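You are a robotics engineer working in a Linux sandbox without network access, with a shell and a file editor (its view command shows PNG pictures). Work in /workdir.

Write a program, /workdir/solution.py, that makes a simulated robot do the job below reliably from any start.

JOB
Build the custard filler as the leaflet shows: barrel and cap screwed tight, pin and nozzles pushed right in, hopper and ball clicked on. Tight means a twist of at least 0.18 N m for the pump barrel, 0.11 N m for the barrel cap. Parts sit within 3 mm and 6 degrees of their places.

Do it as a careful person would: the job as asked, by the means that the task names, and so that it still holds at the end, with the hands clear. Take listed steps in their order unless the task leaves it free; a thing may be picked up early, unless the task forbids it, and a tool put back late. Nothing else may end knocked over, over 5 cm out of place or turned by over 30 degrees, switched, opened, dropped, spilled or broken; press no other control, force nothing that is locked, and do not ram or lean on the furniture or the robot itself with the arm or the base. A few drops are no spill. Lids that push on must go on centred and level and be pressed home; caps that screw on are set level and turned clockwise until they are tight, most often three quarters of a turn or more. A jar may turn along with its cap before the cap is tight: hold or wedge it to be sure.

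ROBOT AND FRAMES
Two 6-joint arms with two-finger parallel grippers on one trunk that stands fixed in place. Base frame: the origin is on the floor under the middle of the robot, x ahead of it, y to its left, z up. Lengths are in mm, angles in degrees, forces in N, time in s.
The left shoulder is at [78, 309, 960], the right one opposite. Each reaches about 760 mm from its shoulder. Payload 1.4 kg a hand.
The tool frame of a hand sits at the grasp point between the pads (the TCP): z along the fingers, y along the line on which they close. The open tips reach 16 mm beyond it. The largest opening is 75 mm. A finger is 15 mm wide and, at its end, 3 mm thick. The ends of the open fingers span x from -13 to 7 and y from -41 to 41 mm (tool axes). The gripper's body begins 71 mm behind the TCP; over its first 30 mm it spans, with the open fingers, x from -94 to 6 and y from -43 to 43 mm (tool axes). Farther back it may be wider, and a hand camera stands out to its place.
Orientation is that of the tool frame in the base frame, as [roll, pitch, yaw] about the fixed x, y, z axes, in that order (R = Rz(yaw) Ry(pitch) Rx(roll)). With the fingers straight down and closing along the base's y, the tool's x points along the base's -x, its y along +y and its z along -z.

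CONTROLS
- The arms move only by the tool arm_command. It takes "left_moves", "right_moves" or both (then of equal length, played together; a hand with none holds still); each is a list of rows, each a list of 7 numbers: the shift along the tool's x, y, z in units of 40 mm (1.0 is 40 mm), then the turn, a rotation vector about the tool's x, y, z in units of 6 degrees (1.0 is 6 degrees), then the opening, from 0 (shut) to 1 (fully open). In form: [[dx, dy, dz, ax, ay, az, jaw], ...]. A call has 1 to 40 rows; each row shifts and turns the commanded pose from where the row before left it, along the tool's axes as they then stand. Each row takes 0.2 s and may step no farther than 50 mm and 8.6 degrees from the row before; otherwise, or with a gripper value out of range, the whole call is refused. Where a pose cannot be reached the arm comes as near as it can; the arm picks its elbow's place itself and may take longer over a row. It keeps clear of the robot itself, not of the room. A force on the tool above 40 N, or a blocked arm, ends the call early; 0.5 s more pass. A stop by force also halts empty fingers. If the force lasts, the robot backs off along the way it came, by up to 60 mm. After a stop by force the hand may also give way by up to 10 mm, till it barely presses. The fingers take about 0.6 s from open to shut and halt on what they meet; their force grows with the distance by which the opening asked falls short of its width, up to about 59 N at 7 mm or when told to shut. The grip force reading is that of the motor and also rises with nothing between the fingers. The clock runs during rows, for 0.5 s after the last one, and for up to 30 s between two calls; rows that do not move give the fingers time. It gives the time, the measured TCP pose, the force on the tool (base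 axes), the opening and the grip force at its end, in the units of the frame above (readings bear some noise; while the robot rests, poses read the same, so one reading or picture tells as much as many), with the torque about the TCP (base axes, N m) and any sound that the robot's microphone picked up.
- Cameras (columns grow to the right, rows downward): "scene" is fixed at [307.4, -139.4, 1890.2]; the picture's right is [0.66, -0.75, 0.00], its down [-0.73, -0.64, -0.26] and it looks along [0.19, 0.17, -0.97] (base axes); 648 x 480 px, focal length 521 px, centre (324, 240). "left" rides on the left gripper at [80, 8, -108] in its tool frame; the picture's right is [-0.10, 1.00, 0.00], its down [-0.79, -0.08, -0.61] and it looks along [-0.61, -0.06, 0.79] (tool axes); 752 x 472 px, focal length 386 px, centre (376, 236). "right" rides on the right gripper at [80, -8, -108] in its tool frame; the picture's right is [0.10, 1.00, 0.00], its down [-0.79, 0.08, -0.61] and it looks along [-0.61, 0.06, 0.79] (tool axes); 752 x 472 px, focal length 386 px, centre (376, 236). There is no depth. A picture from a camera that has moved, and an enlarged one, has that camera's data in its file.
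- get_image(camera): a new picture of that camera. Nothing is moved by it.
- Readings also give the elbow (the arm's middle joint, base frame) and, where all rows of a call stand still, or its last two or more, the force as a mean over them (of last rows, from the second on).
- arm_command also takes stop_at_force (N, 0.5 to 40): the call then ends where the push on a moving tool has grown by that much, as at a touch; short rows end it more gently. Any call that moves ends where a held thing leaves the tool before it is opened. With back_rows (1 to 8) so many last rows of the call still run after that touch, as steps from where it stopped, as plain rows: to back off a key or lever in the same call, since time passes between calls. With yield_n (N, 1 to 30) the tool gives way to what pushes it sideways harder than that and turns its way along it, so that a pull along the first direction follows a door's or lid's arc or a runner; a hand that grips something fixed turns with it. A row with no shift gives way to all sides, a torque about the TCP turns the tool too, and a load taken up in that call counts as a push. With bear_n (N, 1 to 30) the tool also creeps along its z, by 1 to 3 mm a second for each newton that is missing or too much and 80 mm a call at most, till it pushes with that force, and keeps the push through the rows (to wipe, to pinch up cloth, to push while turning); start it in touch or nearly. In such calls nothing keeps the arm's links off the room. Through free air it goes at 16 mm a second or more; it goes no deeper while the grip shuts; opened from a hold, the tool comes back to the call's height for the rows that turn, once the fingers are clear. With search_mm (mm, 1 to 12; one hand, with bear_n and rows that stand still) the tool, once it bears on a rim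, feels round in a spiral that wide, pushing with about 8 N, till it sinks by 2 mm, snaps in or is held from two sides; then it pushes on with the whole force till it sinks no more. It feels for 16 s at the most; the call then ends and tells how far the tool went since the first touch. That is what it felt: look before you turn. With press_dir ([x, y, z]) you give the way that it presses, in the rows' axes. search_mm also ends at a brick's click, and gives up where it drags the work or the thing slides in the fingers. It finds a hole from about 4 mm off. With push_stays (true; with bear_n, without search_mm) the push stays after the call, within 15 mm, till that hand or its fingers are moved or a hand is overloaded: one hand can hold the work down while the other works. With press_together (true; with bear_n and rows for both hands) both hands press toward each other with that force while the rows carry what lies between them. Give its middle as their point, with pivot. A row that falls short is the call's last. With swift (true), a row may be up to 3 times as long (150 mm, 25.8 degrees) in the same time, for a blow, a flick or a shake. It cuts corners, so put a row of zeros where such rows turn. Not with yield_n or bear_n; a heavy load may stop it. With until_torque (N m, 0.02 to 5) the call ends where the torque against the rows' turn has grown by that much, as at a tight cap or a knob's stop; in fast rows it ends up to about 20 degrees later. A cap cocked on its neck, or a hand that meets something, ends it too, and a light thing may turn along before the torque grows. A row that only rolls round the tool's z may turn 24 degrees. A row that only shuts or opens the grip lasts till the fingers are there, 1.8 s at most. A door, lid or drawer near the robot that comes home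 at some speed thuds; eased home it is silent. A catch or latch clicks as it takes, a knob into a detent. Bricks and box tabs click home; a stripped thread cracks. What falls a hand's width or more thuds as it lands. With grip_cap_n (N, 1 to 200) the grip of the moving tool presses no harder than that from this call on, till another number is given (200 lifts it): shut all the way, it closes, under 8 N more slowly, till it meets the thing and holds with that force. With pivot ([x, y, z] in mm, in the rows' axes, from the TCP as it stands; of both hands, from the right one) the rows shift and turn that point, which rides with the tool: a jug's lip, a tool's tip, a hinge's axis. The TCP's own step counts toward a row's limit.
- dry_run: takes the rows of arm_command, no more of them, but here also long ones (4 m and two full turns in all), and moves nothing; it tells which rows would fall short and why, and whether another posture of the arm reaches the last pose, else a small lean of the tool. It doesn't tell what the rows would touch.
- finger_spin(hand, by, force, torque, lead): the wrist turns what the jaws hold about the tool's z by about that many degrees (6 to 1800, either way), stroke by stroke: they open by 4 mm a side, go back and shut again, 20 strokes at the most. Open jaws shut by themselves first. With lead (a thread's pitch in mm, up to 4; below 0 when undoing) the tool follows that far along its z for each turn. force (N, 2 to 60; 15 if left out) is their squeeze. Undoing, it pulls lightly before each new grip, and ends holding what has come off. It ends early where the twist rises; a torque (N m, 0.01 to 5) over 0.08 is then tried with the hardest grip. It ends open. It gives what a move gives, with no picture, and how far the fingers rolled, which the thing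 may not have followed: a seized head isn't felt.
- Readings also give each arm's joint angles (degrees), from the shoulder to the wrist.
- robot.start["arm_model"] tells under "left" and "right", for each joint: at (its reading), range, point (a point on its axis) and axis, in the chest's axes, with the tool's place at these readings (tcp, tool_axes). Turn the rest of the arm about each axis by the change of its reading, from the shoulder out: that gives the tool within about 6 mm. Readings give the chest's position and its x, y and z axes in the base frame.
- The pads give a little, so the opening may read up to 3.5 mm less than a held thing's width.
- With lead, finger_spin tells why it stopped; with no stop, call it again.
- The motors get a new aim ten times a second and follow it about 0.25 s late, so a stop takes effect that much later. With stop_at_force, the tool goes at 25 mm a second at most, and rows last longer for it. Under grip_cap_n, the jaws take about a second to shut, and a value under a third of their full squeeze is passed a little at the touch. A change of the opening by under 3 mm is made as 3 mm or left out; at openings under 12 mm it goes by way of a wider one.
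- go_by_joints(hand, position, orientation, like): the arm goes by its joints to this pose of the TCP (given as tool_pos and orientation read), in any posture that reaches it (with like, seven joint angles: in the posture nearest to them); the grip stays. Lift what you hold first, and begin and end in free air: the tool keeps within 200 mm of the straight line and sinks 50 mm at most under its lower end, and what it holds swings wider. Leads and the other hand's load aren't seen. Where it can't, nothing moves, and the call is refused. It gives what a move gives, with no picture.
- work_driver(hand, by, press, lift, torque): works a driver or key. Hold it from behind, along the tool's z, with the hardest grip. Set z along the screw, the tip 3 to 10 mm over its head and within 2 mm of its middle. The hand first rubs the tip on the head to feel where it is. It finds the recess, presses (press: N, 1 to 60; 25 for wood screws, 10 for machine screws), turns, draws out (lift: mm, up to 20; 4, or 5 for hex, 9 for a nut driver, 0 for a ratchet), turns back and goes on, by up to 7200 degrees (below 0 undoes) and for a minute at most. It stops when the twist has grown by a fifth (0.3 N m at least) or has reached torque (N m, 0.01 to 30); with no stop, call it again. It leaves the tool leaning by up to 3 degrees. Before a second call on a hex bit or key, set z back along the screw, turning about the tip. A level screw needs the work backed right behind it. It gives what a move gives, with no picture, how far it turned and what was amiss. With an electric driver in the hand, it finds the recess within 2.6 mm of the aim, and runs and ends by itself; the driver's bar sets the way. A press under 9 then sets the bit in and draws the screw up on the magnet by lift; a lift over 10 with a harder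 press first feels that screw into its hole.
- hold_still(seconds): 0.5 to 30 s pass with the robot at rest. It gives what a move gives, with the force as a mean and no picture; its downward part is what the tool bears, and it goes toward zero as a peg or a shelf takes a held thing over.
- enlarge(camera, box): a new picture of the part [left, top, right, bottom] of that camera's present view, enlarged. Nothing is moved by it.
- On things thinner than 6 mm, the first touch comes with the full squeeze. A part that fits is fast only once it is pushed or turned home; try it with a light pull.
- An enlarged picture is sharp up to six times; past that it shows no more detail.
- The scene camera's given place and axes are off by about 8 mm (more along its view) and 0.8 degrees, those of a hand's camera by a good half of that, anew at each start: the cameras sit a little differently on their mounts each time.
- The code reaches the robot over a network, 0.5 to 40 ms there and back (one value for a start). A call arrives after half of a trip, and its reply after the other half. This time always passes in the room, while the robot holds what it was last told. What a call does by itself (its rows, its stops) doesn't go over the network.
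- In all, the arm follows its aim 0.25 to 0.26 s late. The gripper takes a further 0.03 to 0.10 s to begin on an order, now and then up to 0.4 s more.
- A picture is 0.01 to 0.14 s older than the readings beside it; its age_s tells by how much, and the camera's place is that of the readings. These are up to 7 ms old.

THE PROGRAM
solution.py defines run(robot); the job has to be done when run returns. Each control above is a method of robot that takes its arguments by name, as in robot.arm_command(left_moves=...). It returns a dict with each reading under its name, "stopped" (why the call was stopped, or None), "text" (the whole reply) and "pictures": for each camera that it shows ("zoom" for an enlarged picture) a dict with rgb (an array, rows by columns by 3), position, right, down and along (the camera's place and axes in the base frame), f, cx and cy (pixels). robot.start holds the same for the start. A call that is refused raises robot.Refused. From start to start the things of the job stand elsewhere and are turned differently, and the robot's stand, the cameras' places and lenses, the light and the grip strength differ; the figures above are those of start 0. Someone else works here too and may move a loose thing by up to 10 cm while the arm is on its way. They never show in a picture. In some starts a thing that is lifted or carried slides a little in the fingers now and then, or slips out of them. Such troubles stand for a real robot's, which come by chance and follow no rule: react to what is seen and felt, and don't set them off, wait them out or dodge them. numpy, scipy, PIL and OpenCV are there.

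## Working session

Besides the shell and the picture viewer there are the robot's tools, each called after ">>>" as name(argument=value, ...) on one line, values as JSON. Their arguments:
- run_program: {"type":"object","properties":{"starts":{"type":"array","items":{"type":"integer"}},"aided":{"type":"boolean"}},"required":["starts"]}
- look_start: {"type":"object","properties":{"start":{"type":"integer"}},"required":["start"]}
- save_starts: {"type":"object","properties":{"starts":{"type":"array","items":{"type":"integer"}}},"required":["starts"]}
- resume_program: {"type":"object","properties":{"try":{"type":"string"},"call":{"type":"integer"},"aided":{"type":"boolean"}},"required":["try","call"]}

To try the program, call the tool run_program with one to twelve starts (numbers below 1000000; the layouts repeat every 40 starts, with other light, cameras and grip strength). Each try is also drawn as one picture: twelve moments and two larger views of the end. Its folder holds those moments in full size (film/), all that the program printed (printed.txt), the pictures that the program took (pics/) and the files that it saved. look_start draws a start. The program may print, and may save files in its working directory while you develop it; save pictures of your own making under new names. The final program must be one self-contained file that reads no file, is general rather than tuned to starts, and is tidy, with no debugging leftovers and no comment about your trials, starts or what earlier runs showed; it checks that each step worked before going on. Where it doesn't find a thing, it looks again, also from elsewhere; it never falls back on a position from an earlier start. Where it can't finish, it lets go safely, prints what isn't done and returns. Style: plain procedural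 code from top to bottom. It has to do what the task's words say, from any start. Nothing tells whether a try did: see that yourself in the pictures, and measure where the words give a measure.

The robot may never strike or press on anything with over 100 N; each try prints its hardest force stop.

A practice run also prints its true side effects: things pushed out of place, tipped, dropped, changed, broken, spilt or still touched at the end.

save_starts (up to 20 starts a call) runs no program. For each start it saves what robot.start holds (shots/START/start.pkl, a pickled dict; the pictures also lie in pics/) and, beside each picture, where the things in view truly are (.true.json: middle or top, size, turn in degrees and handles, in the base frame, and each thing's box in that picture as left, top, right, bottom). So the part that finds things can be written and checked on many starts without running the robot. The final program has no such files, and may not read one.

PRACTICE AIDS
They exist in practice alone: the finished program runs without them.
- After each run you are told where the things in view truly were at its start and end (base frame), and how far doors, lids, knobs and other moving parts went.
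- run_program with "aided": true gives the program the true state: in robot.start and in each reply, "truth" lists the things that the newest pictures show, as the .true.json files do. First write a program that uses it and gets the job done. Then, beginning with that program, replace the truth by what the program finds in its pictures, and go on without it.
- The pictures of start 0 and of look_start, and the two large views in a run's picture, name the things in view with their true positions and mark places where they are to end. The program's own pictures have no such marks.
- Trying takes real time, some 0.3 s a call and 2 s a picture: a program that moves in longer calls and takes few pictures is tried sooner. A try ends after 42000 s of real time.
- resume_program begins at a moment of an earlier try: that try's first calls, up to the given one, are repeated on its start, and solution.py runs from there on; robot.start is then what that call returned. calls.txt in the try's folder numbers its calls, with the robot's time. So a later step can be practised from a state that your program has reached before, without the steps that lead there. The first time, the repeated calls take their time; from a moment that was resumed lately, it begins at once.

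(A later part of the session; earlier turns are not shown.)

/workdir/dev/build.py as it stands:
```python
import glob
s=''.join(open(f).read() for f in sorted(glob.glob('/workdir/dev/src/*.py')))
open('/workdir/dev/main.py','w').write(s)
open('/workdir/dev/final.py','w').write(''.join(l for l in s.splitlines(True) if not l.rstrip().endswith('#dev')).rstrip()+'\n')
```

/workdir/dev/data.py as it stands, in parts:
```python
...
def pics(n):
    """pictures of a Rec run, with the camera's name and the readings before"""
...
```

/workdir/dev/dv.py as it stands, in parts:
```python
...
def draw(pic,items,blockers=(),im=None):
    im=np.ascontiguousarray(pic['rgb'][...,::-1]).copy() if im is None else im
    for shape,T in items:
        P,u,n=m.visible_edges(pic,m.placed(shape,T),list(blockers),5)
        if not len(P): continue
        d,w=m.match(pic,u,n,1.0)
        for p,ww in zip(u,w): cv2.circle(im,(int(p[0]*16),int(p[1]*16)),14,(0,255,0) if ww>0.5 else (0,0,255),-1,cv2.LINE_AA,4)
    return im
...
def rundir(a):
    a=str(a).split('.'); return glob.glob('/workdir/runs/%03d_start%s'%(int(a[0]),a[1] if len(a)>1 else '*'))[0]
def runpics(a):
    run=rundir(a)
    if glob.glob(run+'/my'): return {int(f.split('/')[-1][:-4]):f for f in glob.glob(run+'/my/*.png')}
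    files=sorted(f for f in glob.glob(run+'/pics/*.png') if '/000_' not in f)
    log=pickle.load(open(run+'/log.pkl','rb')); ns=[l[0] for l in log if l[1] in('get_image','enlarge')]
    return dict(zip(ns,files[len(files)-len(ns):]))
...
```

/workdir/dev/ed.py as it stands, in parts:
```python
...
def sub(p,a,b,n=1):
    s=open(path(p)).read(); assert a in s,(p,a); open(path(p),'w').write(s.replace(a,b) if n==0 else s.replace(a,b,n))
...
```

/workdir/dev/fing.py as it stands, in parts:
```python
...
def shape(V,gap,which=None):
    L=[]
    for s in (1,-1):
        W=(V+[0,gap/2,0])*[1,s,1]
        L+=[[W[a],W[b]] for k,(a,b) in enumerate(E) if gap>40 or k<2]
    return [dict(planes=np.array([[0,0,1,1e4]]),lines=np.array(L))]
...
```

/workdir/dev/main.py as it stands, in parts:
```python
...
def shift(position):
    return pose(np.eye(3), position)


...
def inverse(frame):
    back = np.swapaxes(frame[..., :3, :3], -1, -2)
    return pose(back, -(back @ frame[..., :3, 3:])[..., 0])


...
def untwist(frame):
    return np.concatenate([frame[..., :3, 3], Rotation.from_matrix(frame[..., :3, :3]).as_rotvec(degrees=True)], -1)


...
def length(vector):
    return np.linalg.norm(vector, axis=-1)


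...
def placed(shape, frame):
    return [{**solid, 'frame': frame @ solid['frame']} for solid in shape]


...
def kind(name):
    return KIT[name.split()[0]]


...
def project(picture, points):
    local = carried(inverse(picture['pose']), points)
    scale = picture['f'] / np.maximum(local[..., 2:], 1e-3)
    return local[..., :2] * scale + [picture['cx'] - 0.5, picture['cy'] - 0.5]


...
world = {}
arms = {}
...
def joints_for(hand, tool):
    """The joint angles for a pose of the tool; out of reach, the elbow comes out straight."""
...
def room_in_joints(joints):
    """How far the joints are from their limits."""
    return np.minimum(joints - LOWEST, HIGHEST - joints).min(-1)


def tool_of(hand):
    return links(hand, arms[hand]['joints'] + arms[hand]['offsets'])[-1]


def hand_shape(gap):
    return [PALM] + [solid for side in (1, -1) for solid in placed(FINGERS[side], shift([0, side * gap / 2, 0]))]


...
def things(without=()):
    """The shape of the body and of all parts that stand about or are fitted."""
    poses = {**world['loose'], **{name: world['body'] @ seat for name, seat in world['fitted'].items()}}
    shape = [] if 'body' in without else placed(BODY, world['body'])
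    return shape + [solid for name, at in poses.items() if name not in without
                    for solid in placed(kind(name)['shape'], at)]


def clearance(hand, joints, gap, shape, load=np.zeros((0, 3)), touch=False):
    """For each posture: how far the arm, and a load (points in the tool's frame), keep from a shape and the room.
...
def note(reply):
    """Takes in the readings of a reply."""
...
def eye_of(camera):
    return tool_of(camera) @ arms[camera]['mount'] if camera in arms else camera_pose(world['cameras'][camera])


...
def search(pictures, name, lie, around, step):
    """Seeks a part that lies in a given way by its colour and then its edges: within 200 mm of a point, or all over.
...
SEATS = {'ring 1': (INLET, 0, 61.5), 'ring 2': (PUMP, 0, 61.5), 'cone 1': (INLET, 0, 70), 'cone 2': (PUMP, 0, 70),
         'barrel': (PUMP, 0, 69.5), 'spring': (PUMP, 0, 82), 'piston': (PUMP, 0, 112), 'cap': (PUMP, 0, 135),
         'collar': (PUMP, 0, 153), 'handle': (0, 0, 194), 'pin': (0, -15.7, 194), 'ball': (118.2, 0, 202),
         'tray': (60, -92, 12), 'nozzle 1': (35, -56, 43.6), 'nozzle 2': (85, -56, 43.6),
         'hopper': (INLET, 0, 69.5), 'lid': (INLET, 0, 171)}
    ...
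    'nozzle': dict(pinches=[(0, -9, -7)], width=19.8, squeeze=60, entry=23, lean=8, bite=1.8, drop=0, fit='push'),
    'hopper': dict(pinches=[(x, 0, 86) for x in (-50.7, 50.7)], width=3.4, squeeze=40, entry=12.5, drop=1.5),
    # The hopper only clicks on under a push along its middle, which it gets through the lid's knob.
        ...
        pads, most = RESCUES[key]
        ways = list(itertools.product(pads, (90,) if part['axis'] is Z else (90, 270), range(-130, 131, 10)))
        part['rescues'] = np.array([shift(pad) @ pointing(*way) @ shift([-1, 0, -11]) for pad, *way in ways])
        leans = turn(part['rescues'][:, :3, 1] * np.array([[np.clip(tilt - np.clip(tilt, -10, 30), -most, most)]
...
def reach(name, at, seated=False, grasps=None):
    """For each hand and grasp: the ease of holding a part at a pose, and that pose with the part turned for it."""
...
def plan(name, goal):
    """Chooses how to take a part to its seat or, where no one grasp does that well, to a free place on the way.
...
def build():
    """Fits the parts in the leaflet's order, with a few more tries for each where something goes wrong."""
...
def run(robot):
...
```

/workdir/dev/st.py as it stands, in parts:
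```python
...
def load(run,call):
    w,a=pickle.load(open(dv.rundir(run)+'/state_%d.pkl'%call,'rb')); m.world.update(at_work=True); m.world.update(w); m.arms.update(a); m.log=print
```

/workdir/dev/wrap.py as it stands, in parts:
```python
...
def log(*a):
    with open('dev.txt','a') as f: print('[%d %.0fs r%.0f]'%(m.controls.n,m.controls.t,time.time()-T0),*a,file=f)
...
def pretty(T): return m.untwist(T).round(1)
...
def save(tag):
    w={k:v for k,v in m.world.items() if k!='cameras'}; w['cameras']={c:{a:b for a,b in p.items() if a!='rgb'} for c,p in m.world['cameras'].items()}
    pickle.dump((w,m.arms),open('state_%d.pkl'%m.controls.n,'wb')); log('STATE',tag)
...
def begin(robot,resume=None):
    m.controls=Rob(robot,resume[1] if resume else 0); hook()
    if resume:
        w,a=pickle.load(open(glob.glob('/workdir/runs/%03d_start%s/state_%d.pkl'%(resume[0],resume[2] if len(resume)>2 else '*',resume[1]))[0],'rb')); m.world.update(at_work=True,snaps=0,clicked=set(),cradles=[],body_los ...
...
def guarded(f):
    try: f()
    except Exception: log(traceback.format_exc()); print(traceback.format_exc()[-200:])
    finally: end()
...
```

```bash
cd /workdir/dev; tail -c +29001 src/g_handling.py; cat src/h_job.py; cat wrap.py; cat t13.py; cat st.py
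```

```text
t > last - 0.01 * len(holds)
        if torque > part['tight'] + 0.04 or stalled and (turned > 600 or height < 1.5):
            torque, last = stroke(hand, name, middle, 8 + 85 * part['tight']), np.inf
            firm = firm + 1 if torque > part['tight'] + 0.12 else 0
        else:
            torque, last = stroke(hand, name, holds, 75 * part['tight']), height
            turned, firm = turned + 6 * (len(holds) - 1), 0
    glide(hand, shift(30 * Z) @ tool_of(hand))
    if firm < 2 or height > 2.5:
        if height > part['drop'] - 1:  # it has not caught its thread
            world['loose'][name] = world['body'] @ world['fitted'].pop(name)
        raise Trouble('the %s does not screw tight' % name)


# ---------------------------------------------------------------- the job

def make_room():
    """Draws the body a little aside, by its post, where the robot's own stand is too close to its front."""
    if front_ease(world['body']) > 0.3:
        return
    middle, edges = world['board'] @ shift(-45 * Y), outline(BODY[:2], 500 * Z, 10)[0]
    goals = [shift(32 * turn(Z, heading)[:3, 0]) @ middle @ turn(Z, yaw) @ inverse(middle) @ world['board']
             for heading in (-40, 0, 40) for yaw in (-18, 0, 18)]
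    goal = max(goals, key=lambda at: min(front_ease(at), distance(things(['body']), carried(at, edges)).min() / 25))
    hand = nearer_hand(goal[:3, 3])
    tools = np.array([grasp_at((0, 0, 182), heading, tilt, True) for heading in (0, 180) for tilt in (6, 18, 30)])
    tool = tools[ease(hand, np.array([world['body'], goal]) @ tools[:, None], 52, things(['body'])).argmax()]
    open_jaw(hand, 52)
    come_near(hand, 'handle', shift(40 * Z) @ tool)
    look(hand, 'handle')
    glide(hand, world['body'] @ tool, 40)
    shut_jaw(hand, 60)
    glide(hand, shift(20 * Z) @ tool_of(hand), 20)
    glide(hand, shift(20 * Z) @ goal @ tool, 20)
    lag = untwist(inverse(goal) @ tool_of(hand) @ inverse(tool))
    glide(hand, shift(20 * Z) @ goal @ twist(-0.5 * lag * [1, 1, 0, 0, 0, 1]) @ tool, 20)
    relax(hand)
    world['body'] = goal @ twist(untwist(inverse(goal) @ tool_of(hand) @ inverse(tool)) * [1, 1, 0, 0, 0, 1])
    log('room', lag.round(1), pretty(inverse(goal) @ world['body'])); truth()  #dev
    open_jaw(hand, 52)
    glide(hand, shift(40 * Z) @ tool_of(hand))
    look(hand, 'handle', 6)
    log('room', pretty(inverse(goal) @ world['body'])); truth()  #dev


def ease_off():
    """Takes all strain off, and frees the hands that hold no part. Gives a hand that has lost its part, or None."""
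    loser = None
    for hand in sorted(SIDE, key=lambda hand: not arms[hand]['held']):
        arm, name = arms[hand], arms[hand]['held']
        if arm['home']:
            continue
        relax(hand)
        set_aim(hand, resting(hand))
        if name in world['fitted']:
            let_go(hand, way_of(name))
        elif name and not holding(hand):
            loser, world['loose'][name] = hand, held_pose(hand)
            let_go(hand)
        elif not name or not entered(hand, name):
            glide(hand, shift(30 * Z) @ tool_of(hand))
    for hand in SIDE:
        if arms[OTHER[hand]]['stays']:
            travel(hand, HOME)
            arms[OTHER[hand]]['stays'] = []
    return loser


def find_body_again():
    """Seeks the body with the scene camera, in case it has been moved."""
    for hand in SIDE:
        travel(hand, HOME)
    at, quality = find_body()
    moved = at @ inverse(world['body_in_scene']) @ world['board']
    if quality > 0.42 and length(moved[:2, 3] - world['body'][:2, 3]) > 10:
        world['body'] = shift((moved[:3, 3] - world['board'][:3, 3]) * [1, 1, 0] + world['board'][:3, 3]) @ pose(moved[:3, :3], 0 * Z)
    world['body_lost'] = False


def recover(name, tries):
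    """Gets ready for another try at a part. After two tries with one grasp, the part is set down to be taken anew."""
    loser = ease_off()
    hand = next((hand for hand in SIDE if arms[hand]['held']), None)
    stuck = hand and kind(name)['fit'] == 'push' and entered(hand, name)
    if hand and not stuck:
        pressed = name == 'lid' and name not in world['clicked'] and entered(hand, name)
        if entered(hand, name):
            glide(hand, shift((kind(name)['entry'] + 15 - short_of(hand, name)) * Z) @ tool_of(hand), 40)
        if pressed or tries % 2 == 0:
            put_aside(hand)
        if pressed:  # a hopper that has gone down without its click has to be lifted before it can click
            world['loose']['hopper'] = world['body'] @ world['fitted'].pop('hopper')
            world['done'].remove('hopper')
    if world['body_lost'] and not stuck:
        find_body_again()
    if loser:
        if length(world['loose'][name][:2, 3] - carried(world['body'], SEATS[name])[:2]) < 25:
            world['fitted'][name] = inverse(world['body']) @ world['loose'].pop(name)
            check_seat(loser, name)
        else:
            find_again(name)


def build():
    """Fits the parts in the leaflet's order, with a few more tries for each where something goes wrong."""
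    tries, name, troubled = dict.fromkeys(SEATS, 0), None, False
    while len(world['done']) < len(SEATS):
        try:
            if troubled:
                recover(name, tries[name])
            name, troubled = next(name for name in SEATS if name not in world['done']), False
            if not world['fitted'] and not tries[name]:
                make_room()
            if name not in world['fitted']:
                put_in(name)
            if kind(name)['tight']:
                save('set ' + name)  #dev
                screw(name)
            world['done'].append(name)
            truth(name); save(name)  #dev
        except (Trouble, ValueError, controls.Refused) as trouble:
            log('TROUBLE', trouble, __import__('traceback').format_exc() if isinstance(trouble, ValueError) else ''); save('trouble')  #dev
            tries[name], troubled = tries[name] + 1, True
            if tries[name] == 6:
                raise Trouble(trouble)


def stand_back():
    """Sets down what the hands hold and takes them home."""
    ease_off()
    for hand, arm in arms.items():
        if arm['held'] and entered(hand, arm['held']):
            let_go(hand, way_of(arm['held']))
        elif arm['held']:
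            put_aside(hand)
    for hand, arm in arms.items():
        if not arm['home']:
            travel(hand, HOME)


def run(robot):
    global controls
    controls = robot
    world.clear()
    world['done'] = []
    try:
        try:
            get_ready()
            build()
        finally:
            stand_back()
    except (Trouble, robot.Refused) as trouble:
        print('Stopped: %s.' % trouble)
    missing = [name for name in SEATS if name not in world['done']]
    print('Not done: %s.' % ', '.join(missing) if missing else 'The custard filler is built.')
"""dev wrapper: logs calls, draws fits, saves state for resuming"""
import os, sys, pickle, time, traceback, glob, json
import numpy as np, cv2
import main as m, dv
class Rob:
    def __init__(s,robot,n=0): s.r=robot; s.start=robot.start; s.Refused=robot.Refused; s.n=n; s.t=robot.start.get('time',0); s.log=[]; s.truth=robot.start.get('truth')
    def __getattr__(s,name):
        def f(**k):
            r=getattr(s.r,name)(**k)
            if name!='dry_run': s.n+=1
            s.t=r.get('time',s.t)
            if r.get('truth'): s.truth=r['truth']
            if r.get('stopped'): log('STOPPED',r['stopped'])
            for l in r.get('text','').split('\n'):
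                if any(w in l for w in ('sound','hear','click','thud','crack','leant')): log('SOUND',l)
            for p in r.get('pictures',{}).values():
                p['n']=s.n
                if name in('get_image','enlarge'): os.makedirs('my',exist_ok=True); cv2.imwrite('my/%d.png'%s.n,p['rgb'][...,::-1],[cv2.IMWRITE_PNG_COMPRESSION,1])
            s.log.append((s.n,name,k,{a:b for a,b in r.items() if a!='pictures'}))
            return r
        return f
T0=time.time()
def log(*a):
    with open('dev.txt','a') as f: print('[%d %.0fs r%.0f]'%(m.controls.n,m.controls.t,time.time()-T0),*a,file=f)
def name_of(shape):
    return 'body' if shape is m.BODY else next((k for k,v in m.KIT.items() if v['shape'] is shape),'other')
def pretty(T): return m.untwist(T).round(1)
FITS=[]; quiet=[0]
def hook():
    fit=m.fit
    def fit2(pictures,shape,guess,frame,spread,blockers=()):
        at,q=fit(pictures,shape,guess,frame,spread,blockers)
        if not quiet[0]:
            log('  fit',name_of(shape),[p.get('n') for p in pictures],'q %.2f'%q,'d',m.untwist(m.inverse(frame)@at@m.inverse(guess)@frame).round(1))
            FITS.append(([{k:v for k,v in p.items() if k in('n','f','cx','cy','pose','hand')} for p in pictures],name_of(shape),shape,guess,frame,spread,blockers,at,q))
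        return at,q
    m.fit=fit2
    for fn in ('search','find_body'):
        def w(f,fn):
            def g(*a,**k):
                quiet[0]+=1
                try: r=f(*a,**k)
                finally: quiet[0]-=1
                log(' ',fn,a[1:2],'%.2f'%r[1],None if r[0] is None else pretty(m.inverse(m.world.get('board',np.eye(4)))@r[0]))
                if a and r[0] is not None and r[1]>0.5: FITS.append(([{k:v for k,v in p.items() if k in('n','f','cx','cy','pose','hand')} for p in a[0]],a[1],m.kind(a[1])['shape'],r[0],r[0],None,m.things([a[1]]),r[0],r[1]))
                return r
            return g
        setattr(m,fn,w(getattr(m,fn),fn))
    m.log=log; m.save=save; m.truth=truth; m.pretty=pretty
def save(tag):
    w={k:v for k,v in m.world.items() if k!='cameras'}; w['cameras']={c:{a:b for a,b in p.items() if a!='rgb'} for c,p in m.world['cameras'].items()}
    pickle.dump((w,m.arms),open('state_%d.pkl'%m.controls.n,'wb')); log('STATE',tag)
def truth(*names):
    t={}
    for x in m.controls.truth or []: t.setdefault(x['name'],[]).append(x)
    if 'filler body' not in t: return
    b=t['filler body'][0]; B=m.shift(b['centre'])@m.turn(m.Z,b['yaw'])@m.shift([-2.5,45,-103])
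    key={'tray':'drip','lid':'hopper top','ball':'ball'}
    names=[key.get(n.split()[0],n.split()[0]) for n in names]
    log('TRUTH body',b['centre'],b['yaw'],b['tilt'],[(x['name'],(m.carried(m.inverse(B),x['centre'])).round().astype(int).tolist(),round(x['yaw']-b['yaw']),x['tilt']) for n in t for x in t[n] if n!='filler body' and abs(m.carried(m.inverse(B),x['centre'])[0])<140 and (not names or any(w in n for w in names))])
def begin(robot,resume=None):
    m.controls=Rob(robot,resume[1] if resume else 0); hook()
    if resume:
        w,a=pickle.load(open(glob.glob('/workdir/runs/%03d_start%s/state_%d.pkl'%(resume[0],resume[2] if len(resume)>2 else '*',resume[1]))[0],'rb')); m.world.update(at_work=True,snaps=0,clicked=set(),cradles=[],body_lost=False,done=list(w['fitted']),body_in_scene=w['board']); m.world.update(w); m.arms.update(a); [(x.setdefault('stays',[]),x.setdefault('lean',np.eye(4))) for x in a.values()]; m.world['body']=m.twist(m.untwist(m.world['body']))
def end():
    pickle.dump(FITS,open('fits.pkl','wb')); pickle.dump(m.controls.log,open('log.pkl','wb'))
def guarded(f):
    try: f()
    except Exception: log(traceback.format_exc()); print(traceback.format_exc()[-200:])
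    finally: end()
NAMES={'ring':'seal ring','cone':'valve cone','barrel':'pump barrel','spring':'return spring','piston':'piston','cap':'barrel cap','collar':'dose collar','handle':'pump handle','pin':'pivot pin','ball':'ball grip','tray':'drip catcher','nozzle':'filling nozzle','hopper':'custard hopper','lid':'hopper top'}
def centre(name):
    p=m.outline(m.kind(name)['shape'],np.array([300.,200,100]),1)[0]; c=(p.min(0)+p.max(0))/2
    if name=='lid': c[2]=15
    return c
def verr_of(tr,name,at):
    """measured minus true centre, body frame; at is in the body frame"""
    b=[x for x in tr or [] if x['name']=='filler body']; c=[x for x in tr or [] if x['name']==NAMES[name.split()[0]]]
    if not b or not c: return ''
    B=m.shift(b[0]['centre'])@m.turn(m.Z,b[0]['yaw'])@m.shift([-2.5,45,-103])
    return min((m.carried(at,centre(name))-m.carried(m.inverse(B),x['centre']) for x in c),key=m.length).round(1)
def verr(name,at): return 'verr %s'%verr_of(m.controls.truth,name,at)
m.verr=verr
import st, sys, numpy as np, main as m
from main import *
np.set_printoptions(suppress=True,linewidth=200,precision=2)
st.load(sys.argv[1],int(sys.argv[2])); m.VERBOSE=False
for a in arms.values(): a['held']=None
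print(untwist(world['body']).round())
for name in SEATS:
    if name in world['fitted']: continue
    goal=world['body']@shift(SEATS[name])
    s,t=reach(name,world['loose'][name]),reach(name,goal,True)
    print(name,'at',world['loose'][name][:3,3].round(),'src',s[0].max(1),'tgt',t[0].max(1),'both',np.minimum(s[0],t[0]).max(1),end=' ')
    try:
        r=plan(name,goal); print(r[0],r[-1],'tilt',round(np.degrees(np.arccos(-r[1][2,2]))),'' if r[-1] else r[3][:3,3].round())
    except Trouble as e: print(e)
    if name.startswith('nozzle') or name=='pin': print(s[0].round(2)); print(t[0].round(2))
    del world['loose'][name]; world['fitted'][name]=shift(SEATS[name])
"""load(run,call): put a saved state into main for offline tests"""
import pickle,numpy as np, main as m, dv
def load(run,call):
    w,a=pickle.load(open(dv.rundir(run)+'/state_%d.pkl'%call,'rb')); m.world.update(at_work=True); m.world.update(w); m.arms.update(a); m.log=print
```

```bash
cd /workdir/dev; cat > t13.py <<'EOF'
import st, sys, time, numpy as np, main as m
from main import *
import wrap
np.set_printoptions(suppress=True,linewidth=200,precision=2)
st.load(sys.argv[1],int(sys.argv[2])); m.log=lambda *a:None; m.pretty=wrap.pretty
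for a in arms.values(): a['held']=None
print(untwist(world['body']).round())
for name in SEATS:
    if name in world['fitted']: continue
    if name not in world['loose']: print(name,'missing'); continue
    goal=world['body']@shift(SEATS[name]); t0=time.time()
    s,t=reach(name,world['loose'][name]),reach(name,goal,True)
    print(name,'at',world['loose'][name][:3,3].round(),'src',s[0].max(1),'tgt',t[0].max(1),'both',np.minimum(s[0],t[0]).max(1),end=' ')
    try:
        r=plan(name,goal); print(r[0],'tilt',round(np.degrees(np.arccos(-(r[2]@r[1])[2,2]))),'' if r[-1] is None else r[-1][:3,3].round(),'%.1fs'%(time.time()-t0))
    except Trouble as e: print(e)
    del world['loose'][name]; world['fitted'][name]=shift(SEATS[name])
EOF
python3 build.py; nproc; (python3 t13.py 61.12 77 > /tmp/a1 2>&1 &  python3 t13.py 61.4 70 > /tmp/a2 2>&1 & python3 t13.py 61.7 75 > /tmp/a3 2>&1 & wait); cat /tmp/a1 /tmp/a2 /tmp/a3
```

```text
2
[510. -19. 745.  -0.  -0. -92.]
ring 1 at [387. 306. 749.] src [ 1.15 -1.  ] tgt [1.09 1.08] both [ 1.09 -1.  ] left tilt 22  9.1s
ring 2 at [387. 386. 750.] src [ 1.15 -1.  ] tgt [1.07 1.1 ] both [ 1.06 -1.  ] left tilt 46  8.1s
cone 1 at [384. 177. 745.] src [1.15 1.08] tgt [1.1  1.08] both [1.1  1.07] left tilt 26  4.5s
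cone 2 at [385. 232. 743.] src [1.15 0.72] tgt [1.06 1.1 ] both [0.91 0.72] left tilt 46  4.5s
barrel at [481. 383. 742.] src [ 1.15 -1.  ] tgt [0.88 1.14] both [ 0.88 -1.  ] left tilt 54  3.3s
spring at [ 511. -215.  742.] src [-1.    1.14] tgt [1.07 1.1 ] both [-1.   1.1] right tilt 26  4.2s
piston at [474. 200. 745.] src [1.15 1.09] tgt [1.08 1.14] both [1.08 1.09] right tilt 54  2.4s
cap at [477. 291. 743.] src [ 1.11 -1.  ] tgt [0.78 1.09] both [ 0.68 -1.  ] left tilt 46  2.7s
collar at [ 509. -286.  743.] src [-1.    1.11] tgt [1.03 1.08] both [-1.    1.07] right tilt 30  3.0s
handle at [ 598. -347.  757.] src [-1.    1.13] tgt [0.72 1.14] both [-1.    1.13] right tilt 34  0.1s
pin at [ 395. -372.  765.] src [-1.    1.15] tgt [0.88 0.92] both [-1.    0.92] right tilt 34  1.4s
ball at [ 509. -363.  741.] src [-1.   1.1] tgt [0.89 1.1 ] both [-1.   1.1] right tilt 30  1.5s
tray at [ 595. -248.  743.] src [-1.    1.09] tgt [1.1  1.12] both [-1.    1.09] right tilt 30  0.5s
nozzle 1 at [ 425. -294.  765.] src [-1.    1.15] tgt [1.09 1.11] both [-1.    1.08] right tilt 46  6.6s
nozzle 2 at [ 428. -223.  765.] src [0.5  1.15] tgt [1.08 1.1 ] both [0.46 1.05] right tilt 46  6.4s
hopper at [591. 368. 748.] src [ 1.14 -1.  ] tgt [1.12 0.72] both [ 1.12 -1.  ] left tilt 26  2.5s
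lid at [588. 217. 741.] src [ 1.11 -1.  ] tgt [1.12 1.09] both [ 1.11 -1.  ] left tilt 34  1.0s
[ 415. -374.  747.   -0.   -0. -138.]
ring 1 at [567. -61. 757.] src [1.09 1.12] tgt [-1.    1.11] both [-1.    1.11] right tilt 30  6.0s
ring 2 at [632.  -3. 756.] src [0.95 0.95] tgt [-1.    1.12] both [-1.    0.95] right tilt 50  5.4s
cone 1 at [ 466. -153.  747.] src [1.1  1.14] tgt [-1.    1.11] both [-1.    1.11] right tilt 22  4.2s
cone 2 at [ 513. -113.  747.] src [1.08 1.13] tgt [-1.    1.12] both [-1.    1.12] right tilt 22  4.8s
barrel at [688. -78. 747.] src [-1.    0.91] tgt [-1.    1.15] both [-1.    0.91] right tilt 54  2.6s
spring at [ 277. -511.  745.] src [-1.    1.14] tgt [-1.    1.12] both [-1.    1.12] right tilt 22  4.8s
piston at [ 550. -200.  748.] src [0.31 1.15] tgt [-1.    1.15] both [-1.    1.15] right tilt 22  3.8s
cap at [ 617. -138.  749.] src [-1.    1.09] tgt [-1.    1.11] both [-1.    1.09] right tilt 38  2.7s
collar at [ 222. -558.  746.] src [-1.    1.12] tgt [-1.   1.1] both [-1.    1.09] right tilt 22  4.9s
handle at [ 151. -743.  760.] src [-1.    1.15] tgt [-1.    1.15] both [-1. -1.] right tilt 18 [  70. -468.  755.] 2.3s
pin at [  82. -530.  767.] src [-1.    1.13] tgt [-1.    0.95] both [-1.    0.65] right tilt 33  1.2s
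ball at [ 164. -608.  744.] src [-1.    1.12] tgt [-1.    1.12] both [-1.    1.12] right tilt 22  2.4s
tray at [ 306. -591.  747.] src [-1.    1.13] tgt [-1.    1.09] both [-1.    0.55] right tilt 22  0.3s
nozzle 1 at [ 157. -501.  767.] src [-1.   0.8] tgt [-1.    0.97] both [-1. -1.] right tilt 20 [ 149. -557.  757.] 20.4s
nozzle 2 at [ 210. -457.  767.] src [-1.    0.28] tgt [-1.    0.11] both [-1. -1.] right tilt 50 [ 236. -534.  757.] 9.8s
hopper at [ 750. -167.  748.] src [-1. -1.] tgt [-1.    1.14] both [-1. -1.] right tilt 70 [ 526. -168.  747.] 21.1s
lid at [ 638. -268.  749.] src [-1.    1.11] tgt [-1.    1.12] both [-1.    1.11] right tilt 38  0.6s
[550. -72. 748.  -0.  -0. -92.]
ring 1 at [426. 255. 752.] src [1.14 0.62] tgt [1.08 1.08] both [1.08 0.62] left tilt 38  6.6s
ring 2 at [431. 340. 753.] src [ 1.15 -1.  ] tgt [0.79 1.09] both [ 0.65 -1.  ] left tilt 50  5.3s
cone 1 at [426. 178. 748.] src [1.15 1.09] tgt [1.09 1.08] both [1.08 1.07] left tilt 38  3.1s
cone 2 at [424. 119. 747.] src [1.14 1.11] tgt [0.46 1.1 ] both [0.29 1.1 ] right tilt 42  4.4s
barrel at [523. 329. 743.] src [ 1.15 -1.  ] tgt [0.26 1.13] both [ 0.26 -1.  ] left tilt 54  2.4s
spring at [ 553. -268.  745.] src [-1.    1.13] tgt [0.62 1.09] both [-1.    1.09] right tilt 30  3.2s
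piston at [515. 147. 747.] src [1.15 1.1 ] tgt [0.47 1.14] both [0.47 1.1 ] right tilt 50  2.0s
cap at [519. 236. 745.] src [ 1.1 -1. ] tgt [0.33 1.09] both [-1. -1.] left tilt 22 [417. 152. 747.] 12.2s
collar at [ 550. -339.  746.] src [-1.   1.1] tgt [0.46 1.08] both [-1.    1.07] right tilt 34  2.2s
handle at [ 636. -397.  756.] src [-1.    1.09] tgt [-1.    1.14] both [-1.    1.09] right tilt 42  0.1s
pin at [ 436. -424.  768.] src [-1.    1.15] tgt [0.63 0.92] both [-1.    0.92] right tilt 34  1.1s
ball at [ 549. -416.  745.] src [-1.   1.1] tgt [-1.    1.09] both [-1.    1.09] right tilt 34  1.2s
tray at [ 635. -300.  746.] src [-1.    0.88] tgt [1.08 1.12] both [-1.    0.88] right tilt 30  0.3s
nozzle 1 at [ 471. -277.  769.] src [0.34 1.15] tgt [1.08 1.11] both [0.34 1.1 ] right tilt 46  6.2s
nozzle 2 at [ 469. -348.  769.] src [-1.    1.15] tgt [0.91 1.1 ] both [-1.    1.06] right tilt 46  4.9s
hopper at [629. 314. 745.] src [ 1.13 -1.  ] tgt [0.82 0.67] both [ 0.82 -1.  ] left tilt 34  2.3s
lid at [629. 164. 744.] src [ 1.1 -1. ] tgt [1.1 1.1] both [ 1.09 -1.  ] left tilt 46  0.7s
```

```bash
cd /workdir/dev; cat > t20.py <<'EOF'
import st, sys, time, numpy as np, main as m
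from main import *
import wrap
np.set_printoptions(suppress=True,linewidth=200,precision=2)
st.load('61.4',70); m.log=print; m.pretty=wrap.pretty
name='hopper'; part=kind(name)
for n in SEATS:
    if n not in('hopper','lid'): del world['loose'][n]; world['fitted'][n]=shift(SEATS[n])
at=world['loose'][name]; poses=at@part['turns']
tools=shift(np.outer([0,45],Z))@(poses@part['grasps'][:,None])[:,:,None]
j=joints_for('right',tools)
room=np.minimum((room_in_joints(j)-2)/18,(j[...,2]-22)/45).min(-1)
print(room.max(1))
for g in np.argsort(-room.max(1))[:8]:
    k=room[g].argmax()
    print(g,k,room[g,k],np.degrees(np.arccos(-tools[g,k,0,2,2])),clearance('right',j[g,k],21,things([name]),touch=True),clearance('right',j[g,k],21,things([name])))
r=plan(name,world['body']@shift(SEATS[name])); print(r)
EOF
python3 t20.py; grep -n "def ease" -A12 src_v10/f_planning.py; grep -n "def clearance" -A16 src_v10/d_arm.py; grep -n "steep" src_v10/*.py; grep "grasp hopper" ../runs/06*/dev.txt ../runs/05*/dev.txt
```

```text
[-0.46 -0.46 -0.46 -0.46 -0.46 -0.46 -0.46 -0.46 -0.46 -0.46 -0.46 -0.46 -0.46 -0.46 -0.46 -0.46 -0.46 -0.46 -0.46 -0.46 -0.46 -0.46 -0.46 -0.46 -0.46 -0.46 -0.46 -0.46 -0.46 -0.46]
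0 0 -0.45773416045604226 1.9999999999999472 [36. 36.] [36. 36.]
1 0 -0.45773416045604226 2.0000000000003118 [36. 36.] [36. 36.]
2 0 -0.45773416045604226 6.000000000000086 [36. 36.] [36. 36.]
3 0 -0.45773416045604226 9.999999999999902 [36. 36.] [36. 36.]
4 0 -0.45773416045604226 14.000000000000027 [36. 36.] [36. 36.]
5 0 -0.45773416045604226 17.999999999999986 [36. 36.] [36. 36.]
6 0 -0.45773416045604226 22.000000000000032 [36. 36.] [36. 36.]
7 0 -0.45773416045604226 25.999999999999996 [36. 36.] [36. 36.]
  rescue hopper 0 1.09 [np.int64(1), np.int64(20)] [-220.  -80.    0.    0.    0.    0.]
('right', array([[ -0.  ,  -1.  ,   0.  , -50.7 ],
       [ -0.34,   0.  ,   0.94,  -9.99],
       [ -0.94,   0.  ,  -0.34, 103.7 ],
       [  0.  ,   0.  ,   0.  ,   1.  ]]), array([[   0.3 ,    0.95,    0.  ,  749.57],
       [  -0.95,    0.3 ,    0.  , -166.88],
       [   0.  ,    0.  ,    1.  ,  747.87],
       [   0.  ,    0.  ,    0.  ,    1.  ]]), array([[ 1.  , -0.  , -0.  ,  0.  ],
       [-0.  ,  0.98, -0.17,  0.66],
       [ 0.  ,  0.17,  0.98, -3.75],
       [ 0.  ,  0.  ,  0.  ,  1.  ]]), array([[   0.2 ,    0.98,    0.  ,  525.92],
       [  -0.98,    0.2 ,    0.  , -167.99],
       [   0.  ,    0.  ,    1.  ,  747.03],
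       [   0.  ,    0.  ,    0.  ,    1.  ]]))
61:def ease(hand, tools, gap, shape):
62-    """How well the arm can pass through each row of tool poses: above 0 if it can, and about 1 if with ease."""
63-    joints = joints_for(hand, tools)
64-    room = np.minimum((room_in_joints(joints) - 2) / 18, (joints[..., 2] - 22) / 45).min(-1)  # a bent elbow is steadier
65-    free, possible = np.full(room.shape, -1.0), room > 0
66-    if possible.any():
67-        gaps = clearance(hand, joints[possible].reshape(-1, 6), gap, shape, tips=False)
68-        free[possible] = (gaps.reshape(possible.sum(), -1).min(1) - 2) / 12
69-    return np.minimum(room, free).clip(None, 1) + 0.03 * (room + free).clip(None, 5) * (np.minimum(room, free) > 0)
70-
71-
72-def reach(name, at, seated=False):
73-    """For each hand and grasp: the ease of holding a part at a pose, and that pose with the part turned for it."""
102:def clearance(hand, joints, gap, shape, load=np.zeros((0, 3)), tips=True):
103-    """For each posture: how far the arm, and a load (points in the tool's frame), keep from a shape and the room."""
104-    frames = links(hand, joints)
105-    fingers = FINGER_POINTS[tips | (FINGER_POINTS[:, 2] < 0)] + [0, gap / 2, 0]
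106-    local, (middles, radii) = np.vstack([fingers, fingers * [1, -1, 1], load]), arm_balls(frames)
107-    points = np.hstack([middles, local @ frames[6][:, :3, :3].transpose(0, 2, 1) + frames[6][:, None, :3, 3]])
108-    other_arm = arms[OTHER[hand]]['stays'] or [box(-100, 300, *np.sort(-SIDE[hand] * np.array([220, 460])), 915, 1350)]
109-    on_board = carried(inverse(world['board']), points)
110-    leaflet = np.maximum(180 + 0.3 * on_board[..., 2] - on_board[..., 1], on_board[..., 2] - 300)
111-    gaps = np.minimum.reduce([distance(shape + world['unseen'] + STAND, points, 80), on_board[..., 2], leaflet,
112-                              distance(other_arm, points, 100) - 20])
113-    return (gaps - np.r_[radii, np.zeros(len(local))]).min(1)
114-
115-
116-# ---------------------------------------------------------------- moving
117-# The joints are springs with friction. Each move therefore aims a little past its goal, by the lag that the joint
118-# last showed in that direction, and a push is made by aiming as far past the contact as the force takes.
src_v10/f_planning.py:13:# steepest: how far they may tilt. width: across the pinch. squeeze: the grip's force.
src_v10/f_planning.py:29:    'pin': dict(pinches=[(0, 0.5, -4.5)], steepest=34, width=17.5, squeeze=60, entry=42, drop=14, fit='push'),
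src_v10/f_planning.py:47:    part.update(headings=(90,), steepest=54, lean=0, bite=4, play=3.5, step=1.2, mate=None, fit='loose', tight=0)
src_v10/f_planning.py:49:    ways = list(itertools.product(part['pinches'], part['headings'], range(-2, part['steepest'] + 1, 4)))
src_v10/f_planning.py:53:    part['steep'] = np.array([max(0, tilt - 34) * (key == 'hopper') for _, _, tilt in ways])
src_v10/f_planning.py:54:    part['grasps'] = shift(np.outer(part['steep'], [0, 0.6, 0.25])) @ part['grasps']
src_v10/f_planning.py:79:    eases[:, (part['steep'] > 0) & seated] = -1
src_v10/f_planning.py:87:    worth = np.where(least > 0, least + 0.2 * (source[0] + target[0]) - kind(name)['slant'] - kind(name)['steep'] / 15, -9)
../runs/060_start17/dev.txt:[90 142s r191]   grasp hopper right tilt 54 0.48 1.14
../runs/060_start17/dev.txt:[146 230s r353]   grasp hopper right tilt 22 1.13 1.12
../runs/061_start12/dev.txt:[1502 1888s r5344]   grasp hopper left tilt 30 1.12 1.12
../runs/057_start1/dev.txt:[1514 1960s r3706]   grasp hopper left tilt 34 0.95 1.12
```

```bash
cd /workdir/dev; cat > go.py <<'EOF'
"""go.py RUN CALL 'python code' : writes the dev solution (self-contained unless it resumes); go.py alone: the whole job"""
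import sys, subprocess
subprocess.run(['python3','/workdir/dev/build.py'],check=True)
if len(sys.argv)==1: sys.argv+=['-','0','m.job_with_saves()']
res=None if sys.argv[1]=='-' else (int(sys.argv[1].split('.')[0]),int(sys.argv[2]))+tuple(sys.argv[1].split('.')[1:])
body=''.join('    '+l+'\n' for l in sys.argv[3].split('\n'))
if sys.argv[3]=='m.job_with_saves()':
    body="    g=m.get_ready; m.get_ready=lambda:(g(),save('ready')); m.run(m.controls)\n"
main=open('/workdir/dev/main.py').read(); wrap=open('/workdir/dev/wrap.py').read().replace('import main as m, dv','import main as m')
open('/workdir/solution.py','w').write("import sys, types\nfor n,s in (('main',%r),('wrap',%r)):\n    sys.modules[n]=types.ModuleType(n); exec(compile(s,'/workdir/dev/'+n+'.py','exec'),sys.modules[n].__dict__)\nfrom wrap import *\nfrom main import *\nfrom wrap import log\ndef job():\n"%(main,wrap)+body+"def run(robot):\n    begin(robot,%r); guarded(job)\n"%(res,))
EOF
python3 - <<'EOF'
from ed import *
sub('f_planning.py',"'hopper': dict(pinches=[(x, 0, 86) for x in (-50.7, 50.7)], width=3.4,","'hopper': dict(pinches=[(x, 0, 86) for x in (-50.7, 50.7)], steepest=66, width=3.4,")
sub('f_planning.py',"""        ways = list(itertools.product(pads, (90,) if part['axis'] is Z else (90, 270), range(-130, 131, 10)))
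""","""        tilts = range(-40, 41, 10) if key == 'hopper' else range(-130, 131, 10)
        ways = list(itertools.product(pads, (90,) if part['axis'] is Z else (90, 270), tilts))
""")
EOF
python3 build.py; python3 t20.py | head -20; cat ed.py; sed -n 1,60p dv.py
```

```text
[-0.46 -0.46 -0.46 -0.46 -0.46 -0.46 -0.46 -0.46 -0.46 -0.46 -0.46 -0.46 -0.46 -0.46 -0.46  0.25  0.51  0.69 -0.46 -0.46 -0.46 -0.46 -0.46 -0.46 -0.46 -0.46 -0.46 -0.46 -0.46 -0.46 -0.46 -0.46 -0.46
  0.24  0.51  0.68]
17 13 0.6861246339381198 65.99999999999999 [36. 36.] [36. 36.]
35 7 0.6839309499455327 65.99999999999999 [36. 36.] [36. 36.]
16 13 0.5116860669333277 61.999999999999986 [36. 36.] [36. 36.]
34 7 0.5085598451708808 61.999999999999986 [36. 36.] [36. 36.]
15 13 0.24805312013178876 58.00000000000002 [36. 36.] [36. 36.]
33 6 0.24218078877253188 58.00000000000003 [36. 36.] [36. 36.]
4 0 -0.45773416045604226 14.000000000000027 [36. 36.] [36. 36.]
0 0 -0.45773416045604226 1.9999999999999472 [36. 36.] [36. 36.]
  grasp hopper right tilt 62 0.75 False
('right', array([[ -0.  ,  -1.  ,   0.  , -50.7 ],
       [ -0.47,   0.  ,   0.88,   6.84],
       [ -0.88,   0.  ,  -0.47, 106.63],
       [  0.  ,   0.  ,   0.  ,   1.  ]]), array([[   0.5 ,    0.87,    0.  ,  749.57],
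       [  -0.87,    0.5 ,    0.  , -166.88],
       [   0.  ,    0.  ,    1.  ,  747.87],
       [   0.  ,    0.  ,    0.  ,    1.  ]]), array([[1., 0., 0., 0.],
       [0., 1., 0., 0.],
       [0., 0., 1., 0.],
def path(p): return '/workdir/dev/src/'+p+('' if p.endswith('.py') else '.py')
def sub(p,a,b,n=1):
    s=open(path(p)).read(); assert a in s,(p,a); open(path(p),'w').write(s.replace(a,b) if n==0 else s.replace(a,b,n))
def between(p,a,b,new):
    s=open(path(p)).read(); i=s.index(a); j=s.index(b,i) if b else len(s); open(path(p),'w').write(s[:i]+new+s[j:])
"""dev helpers on top of main"""
import cv2, numpy as np, main as m
from mont import mont
np.set_printoptions(precision=2,suppress=True,linewidth=200)
def draw(pic,items,blockers=(),im=None):
    im=np.ascontiguousarray(pic['rgb'][...,::-1]).copy() if im is None else im
    for shape,T in items:
        P,u,n=m.visible_edges(pic,m.placed(shape,T),list(blockers),5)
        if not len(P): continue
        d,w=m.match(pic,u,n,1.0)
        for p,ww in zip(u,w): cv2.circle(im,(int(p[0]*16),int(p[1]*16)),14,(0,255,0) if ww>0.5 else (0,0,255),-1,cv2.LINE_AA,4)
    return im
import glob, pickle
def rundir(a):
    a=str(a).split('.'); return glob.glob('/workdir/runs/%03d_start%s'%(int(a[0]),a[1] if len(a)>1 else '*'))[0]
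def runpics(a):
    run=rundir(a)
    if glob.glob(run+'/my'): return {int(f.split('/')[-1][:-4]):f for f in glob.glob(run+'/my/*.png')}
    files=sorted(f for f in glob.glob(run+'/pics/*.png') if '/000_' not in f)
    log=pickle.load(open(run+'/log.pkl','rb')); ns=[l[0] for l in log if l[1] in('get_image','enlarge')]
    return dict(zip(ns,files[len(files)-len(ns):]))
def full(p,files): return dict(p,rgb=cv2.imread(files[p['n']])[...,::-1].copy())
```

```bash
cd /workdir/dev; cat > t21.py <<'EOF'
import st, sys, time, pickle, numpy as np, main as m, dv, cv2
from main import *
import wrap
run,call,name=sys.argv[1],int(sys.argv[2]),sys.argv[3]; ns=[int(x) for x in sys.argv[4:]]
st.load(run,call); m.pretty=wrap.pretty
L=pickle.load(open(dv.rundir(run)+'/log.pkl','rb')); files=dv.runpics(run); pics={}
for n,fn,k,r in L:
    if 'left_tool_pos' in r and 'left_joint angles' in r: note(r)
    if fn=='get_image' and n>call and k['camera']!='scene':
        h=k['camera']; c=world['cameras'][h]
        pics[n]=dict(f=c['f'],cx=c['cx'],cy=c['cy'],n=n,rgb=cv2.imread(files[n])[...,::-1].copy(),pose=eye_of(h),hand=placed(hand_shape(arms[h]['gap']),tool_of(h)))
print(list(pics))
if not ns: sys.exit()
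for a in arms.values(): a['held']=None
world['loose'].pop(name,None)
P=[pics[n] for n in ns]
ims=[]
for lie in kind(name)['lies']:
    t0=time.time(); at,w=search(P,name,lie,None,12)
    print('%.2f %.1fs'%(w,time.time()-t0),None if at is None else wrap.pretty(inverse(world['board'])@at))
    if at is not None:
        p=min(P,key=lambda p:length(project(p,at[:3,3])-[376,236])); im=dv.draw(p,[(kind(name)['shape'],at)],things([name])); c=project(p,at[:3,3]).astype(int).clip([100,100],[650,370])
        ims.append(cv2.resize(im[c[1]-100:c[1]+100,c[0]-100:c[0]+100],None,fx=2.5,fy=2.5))
        if w>0.55: world['loose'][name]=at; good=at
cv2.imwrite('/workdir/view/m.png',np.hstack(ims))
if name in world['loose']:
    t0=time.time(); m.log=print
    r=plan(name,world['body']@shift(SEATS[name])); print(r[0],'tilt',round(np.degrees(np.arccos(-(r[2]@r[1])[2,2]))),r[1].round(1),r[3].round(2),r[4],time.time()-t0)
EOF
python3 t21.py 61.7 519 spring; python3 t21.py 61.19 893 pin; grep -n "TRUTH\|TROUBLE" ../runs/061_start7/dev.txt | tail -5 | cut -c1-300; grep -n "TROUBLE" ../runs/061_start19/dev.txt
```

```text
[527, 530, 533, 538, 541, 545, 548, 551, 554, 557, 561, 564, 567, 570, 574, 577, 580, 587, 590, 594, 597, 600, 603, 606, 610, 613, 616, 619, 623, 626, 629, 636, 639, 643, 646, 649, 652, 655, 659, 662, 665, 668, 672, 675, 678, 685, 688, 692, 695, 698, 701, 704, 708, 711, 714, 717, 721, 724, 727, 734, 737, 741, 744, 747, 750, 753, 757, 760, 763, 766, 770, 773, 776]
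[899, 903, 919, 922, 925, 928, 933, 936, 940, 943, 946, 949, 953, 956, 959, 962, 965, 968, 972, 975, 982, 985, 989, 992, 995, 998, 1002, 1005, 1008, 1011, 1014, 1017, 1021, 1024, 1031, 1034, 1038, 1041, 1044, 1047, 1051, 1054, 1057, 1060, 1063, 1066, 1070, 1073, 1080, 1083, 1087, 1090, 1093, 1096, 1100, 1103, 1106, 1109, 1112, 1115, 1119, 1122, 1129, 1132, 1136, 1139, 1142, 1145, 1149, 1152, 1155, 1158, 1161, 1164, 1168, 1171, 1178, 1181, 1185, 1188, 1191, 1194, 1198, 1201, 1204, 1207, 1210, 1213, 1217, 1220]
560:[580 817s r1578] TROUBLE the spring is not to be found
566:[629 882s r1641] TROUBLE the spring is not to be found
572:[678 948s r1709] TROUBLE the spring is not to be found
578:[727 1013s r1778] TROUBLE the spring is not to be found
584:[776 1079s r1848] TROUBLE the spring is not to be found
119:[138 218s r321] TROUBLE the left arm stopped in row 23 (left hand): the held thing left the tool; the commanded pose is now the measured one
987:[975 1268s r2554] TROUBLE the pin is not to be found
993:[1024 1333s r2629] TROUBLE the pin is not to be found
999:[1073 1399s r2698] TROUBLE the pin is not to be found
1005:[1122 1464s r2768] TROUBLE the pin is not to be found
1011:[1171 1530s r2844] TROUBLE the pin is not to be found
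1017:[1220 1595s r2917] TROUBLE the pin is not to be found
```

```bash
cd /workdir/dev; python3 t21.py 61.7 519 spring 527 530 533 | tail -n +2; cp ../view/m.png ../view/m1.png; python3 t21.py 61.19 893 pin 919 922 925 | tail -n +2;  python3 -c "
import cv2,numpy as np
a,b=cv2.imread('/workdir/view/m1.png'),cv2.imread('/workdir/view/m.png'); w=max(a.shape[1],b.shape[1]); p=lambda x:np.pad(x,((0,0),(0,w-x.shape[1]),(0,0)))
cv2.imwrite('/workdir/view/m.png',np.vstack([p(a),p(b)]))"
```

```text
0.26 0.9s [-104.  -123.6    7.3    4.     7.    -0.1]
0.49 4.0s [-213.2  -38.9    5.3   53.2   35.5   62.7]
0.43 1.7s [349.3 -98.5   2.6  13.7   0.5  -1.7]
0.52 1.2s [357.4 -80.8   6.8 -29.   -0.4  29.5]
```

View /workdir/view/m.png

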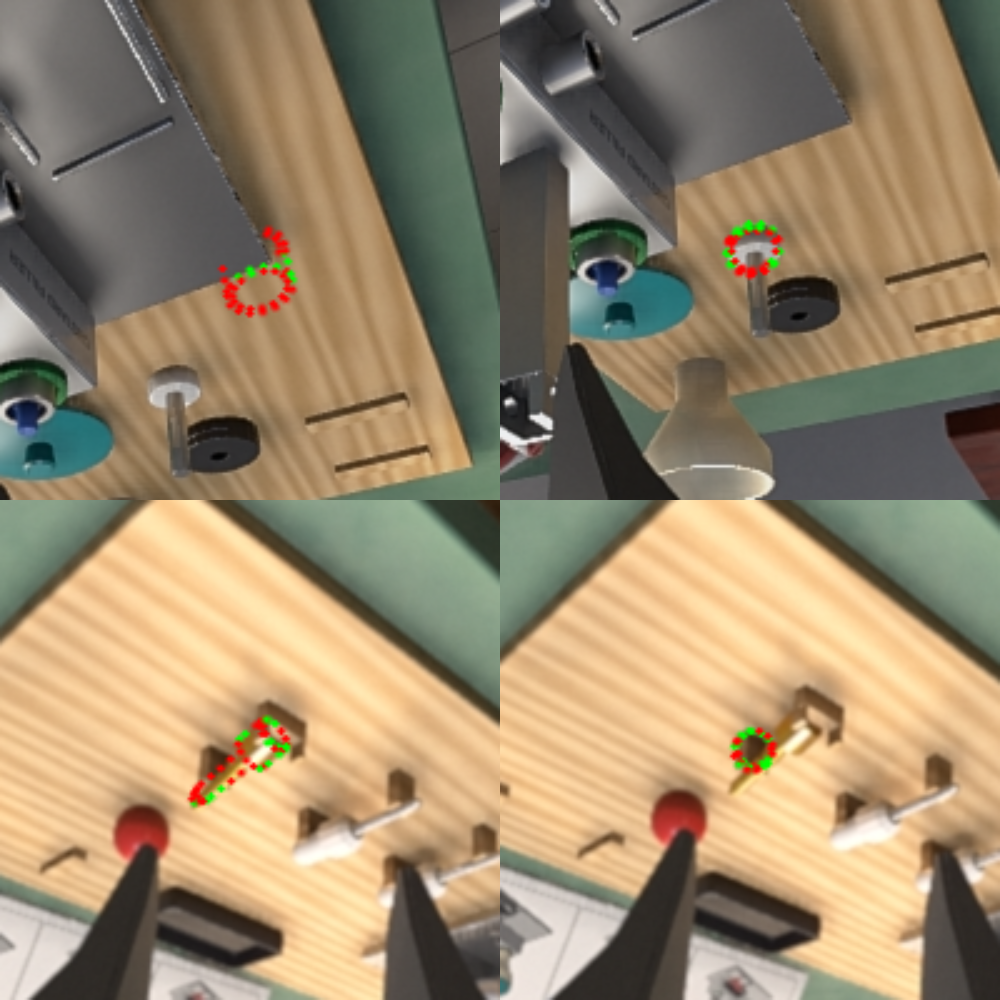

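```bash
cd /workdir/dev; sed -n 545,562p ../runs/061_start7/dev.txt | cut -c1-250; python3 show.py 61.7 3 0.6 527r 530r 533r 538r 541r 545r 548r 551r 554r; cat show.py
```

```text
[516 734s r1486]     glide [ 0.  -2.9 -1.3  4.2  0.   0. ] err [ 0.   -0.24  0.56 -0.61  0.    0.03] aim-read [-0.02 -1.   -0.24 -0.01  0.17  0.06] 
[518 735s r1488]   fit spring [518] q 0.42 d [-0. -0. -0. -0. -0.  0.]
[518 735s r1488]   fit spring [518] q 0.54 d [ 1.   0.3 -2.8  0.1  0.7 -0.1]
[519 737s r1494] STOPPED stopped in row 7 (right hand): the held thing left the tool; the commanded pose is now the measured one
[519 737s r1494] TROUBLE the right arm stopped in row 7 (right hand): the held thing left the tool; the commanded pose is now the measured one
[519 737s r1494] STATE trouble
[524 742s r1500]     glide [ 0.   0.1 -7.   6.9  0.   0. ] err [ 0.    0.23  0.63 -0.54  0.02  0.04] aim-read [ 0.1   0.2  -0.17  0.06  0.16  0.07] 
[524 742s r1500]   search ('spring',) 0.00 None
[527 744s r1503]   search ('spring',) 0.00 None
[530 748s r1507]   search ('spring',) 0.00 None
[533 753s r1512]   search ('spring',) 0.00 None
[534 756s r1515] RESYNC [0. 0. 0. 0. 0. 0.]
[548 773s r1533]   search ('spring',) 0.43 [ 186.6 -103.2   -2.6    0.     0.    -0. ]
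[564 794s r1555]   search ('spring',) 0.39 [ 184.  -103.5   -1.2    0.     0.    -0. ]
[580 817s r1578]   search ('spring',) 0.40 [-52.  74.   0.   0.   0.   0.]
[580 817s r1578] TROUBLE the spring is not to be found
[580 817s r1578] STATE trouble
[583 820s r1582]     glide [ 0.  -1.  -5.7  6.8  0.   0. ] err [-0.   -0.07  0.09  0.06  0.    0.01] aim-read [ 0.03 -0.83 -0.71  0.66  0.04  0.04] 
"""show.py RUN COLS SCALE n1 n2 ... : pictures with the fits drawn"""
from dv import *
import sys,glob,pickle,os
run=rundir(sys.argv[1])
F=pickle.load(open(run+'/fits.pkl','rb')); ims=[]
files=sorted(f for f in glob.glob(run+'/pics/*.png') if '/000_' not in f)
log=pickle.load(open(run+'/log.pkl','rb')); ns=[l[0] for l in log if l[1] in('get_image','enlarge')]
files={n:run+'/my/%d.png'%n for n in ns}
for a in sys.argv[4:]:
    n=int(a.rstrip('r')); im=cv2.imread(files[n]); last={}
    for pics,name,shape,guess,frame,spread,bl,at,q in F:
        for p in pics:
            if p['n']==n and name!='other': last[name,tuple((at[:3,3]/25).round())]=(dict(p,rgb=im[...,::-1].copy()),shape,at,bl)
    if not a.endswith('r'):
        for p,shape,at,bl in last.values(): im=draw(p,[(shape,at)],bl,im)
    if im.shape[1]==752: im=im[::-1,::-1].copy()
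    cv2.putText(im,str(n),(4,20),0,0.7,(0,255,255),2); ims.append(im)
mont(ims,int(sys.argv[2]),'/workdir/view/m.png',float(sys.argv[3]))
```

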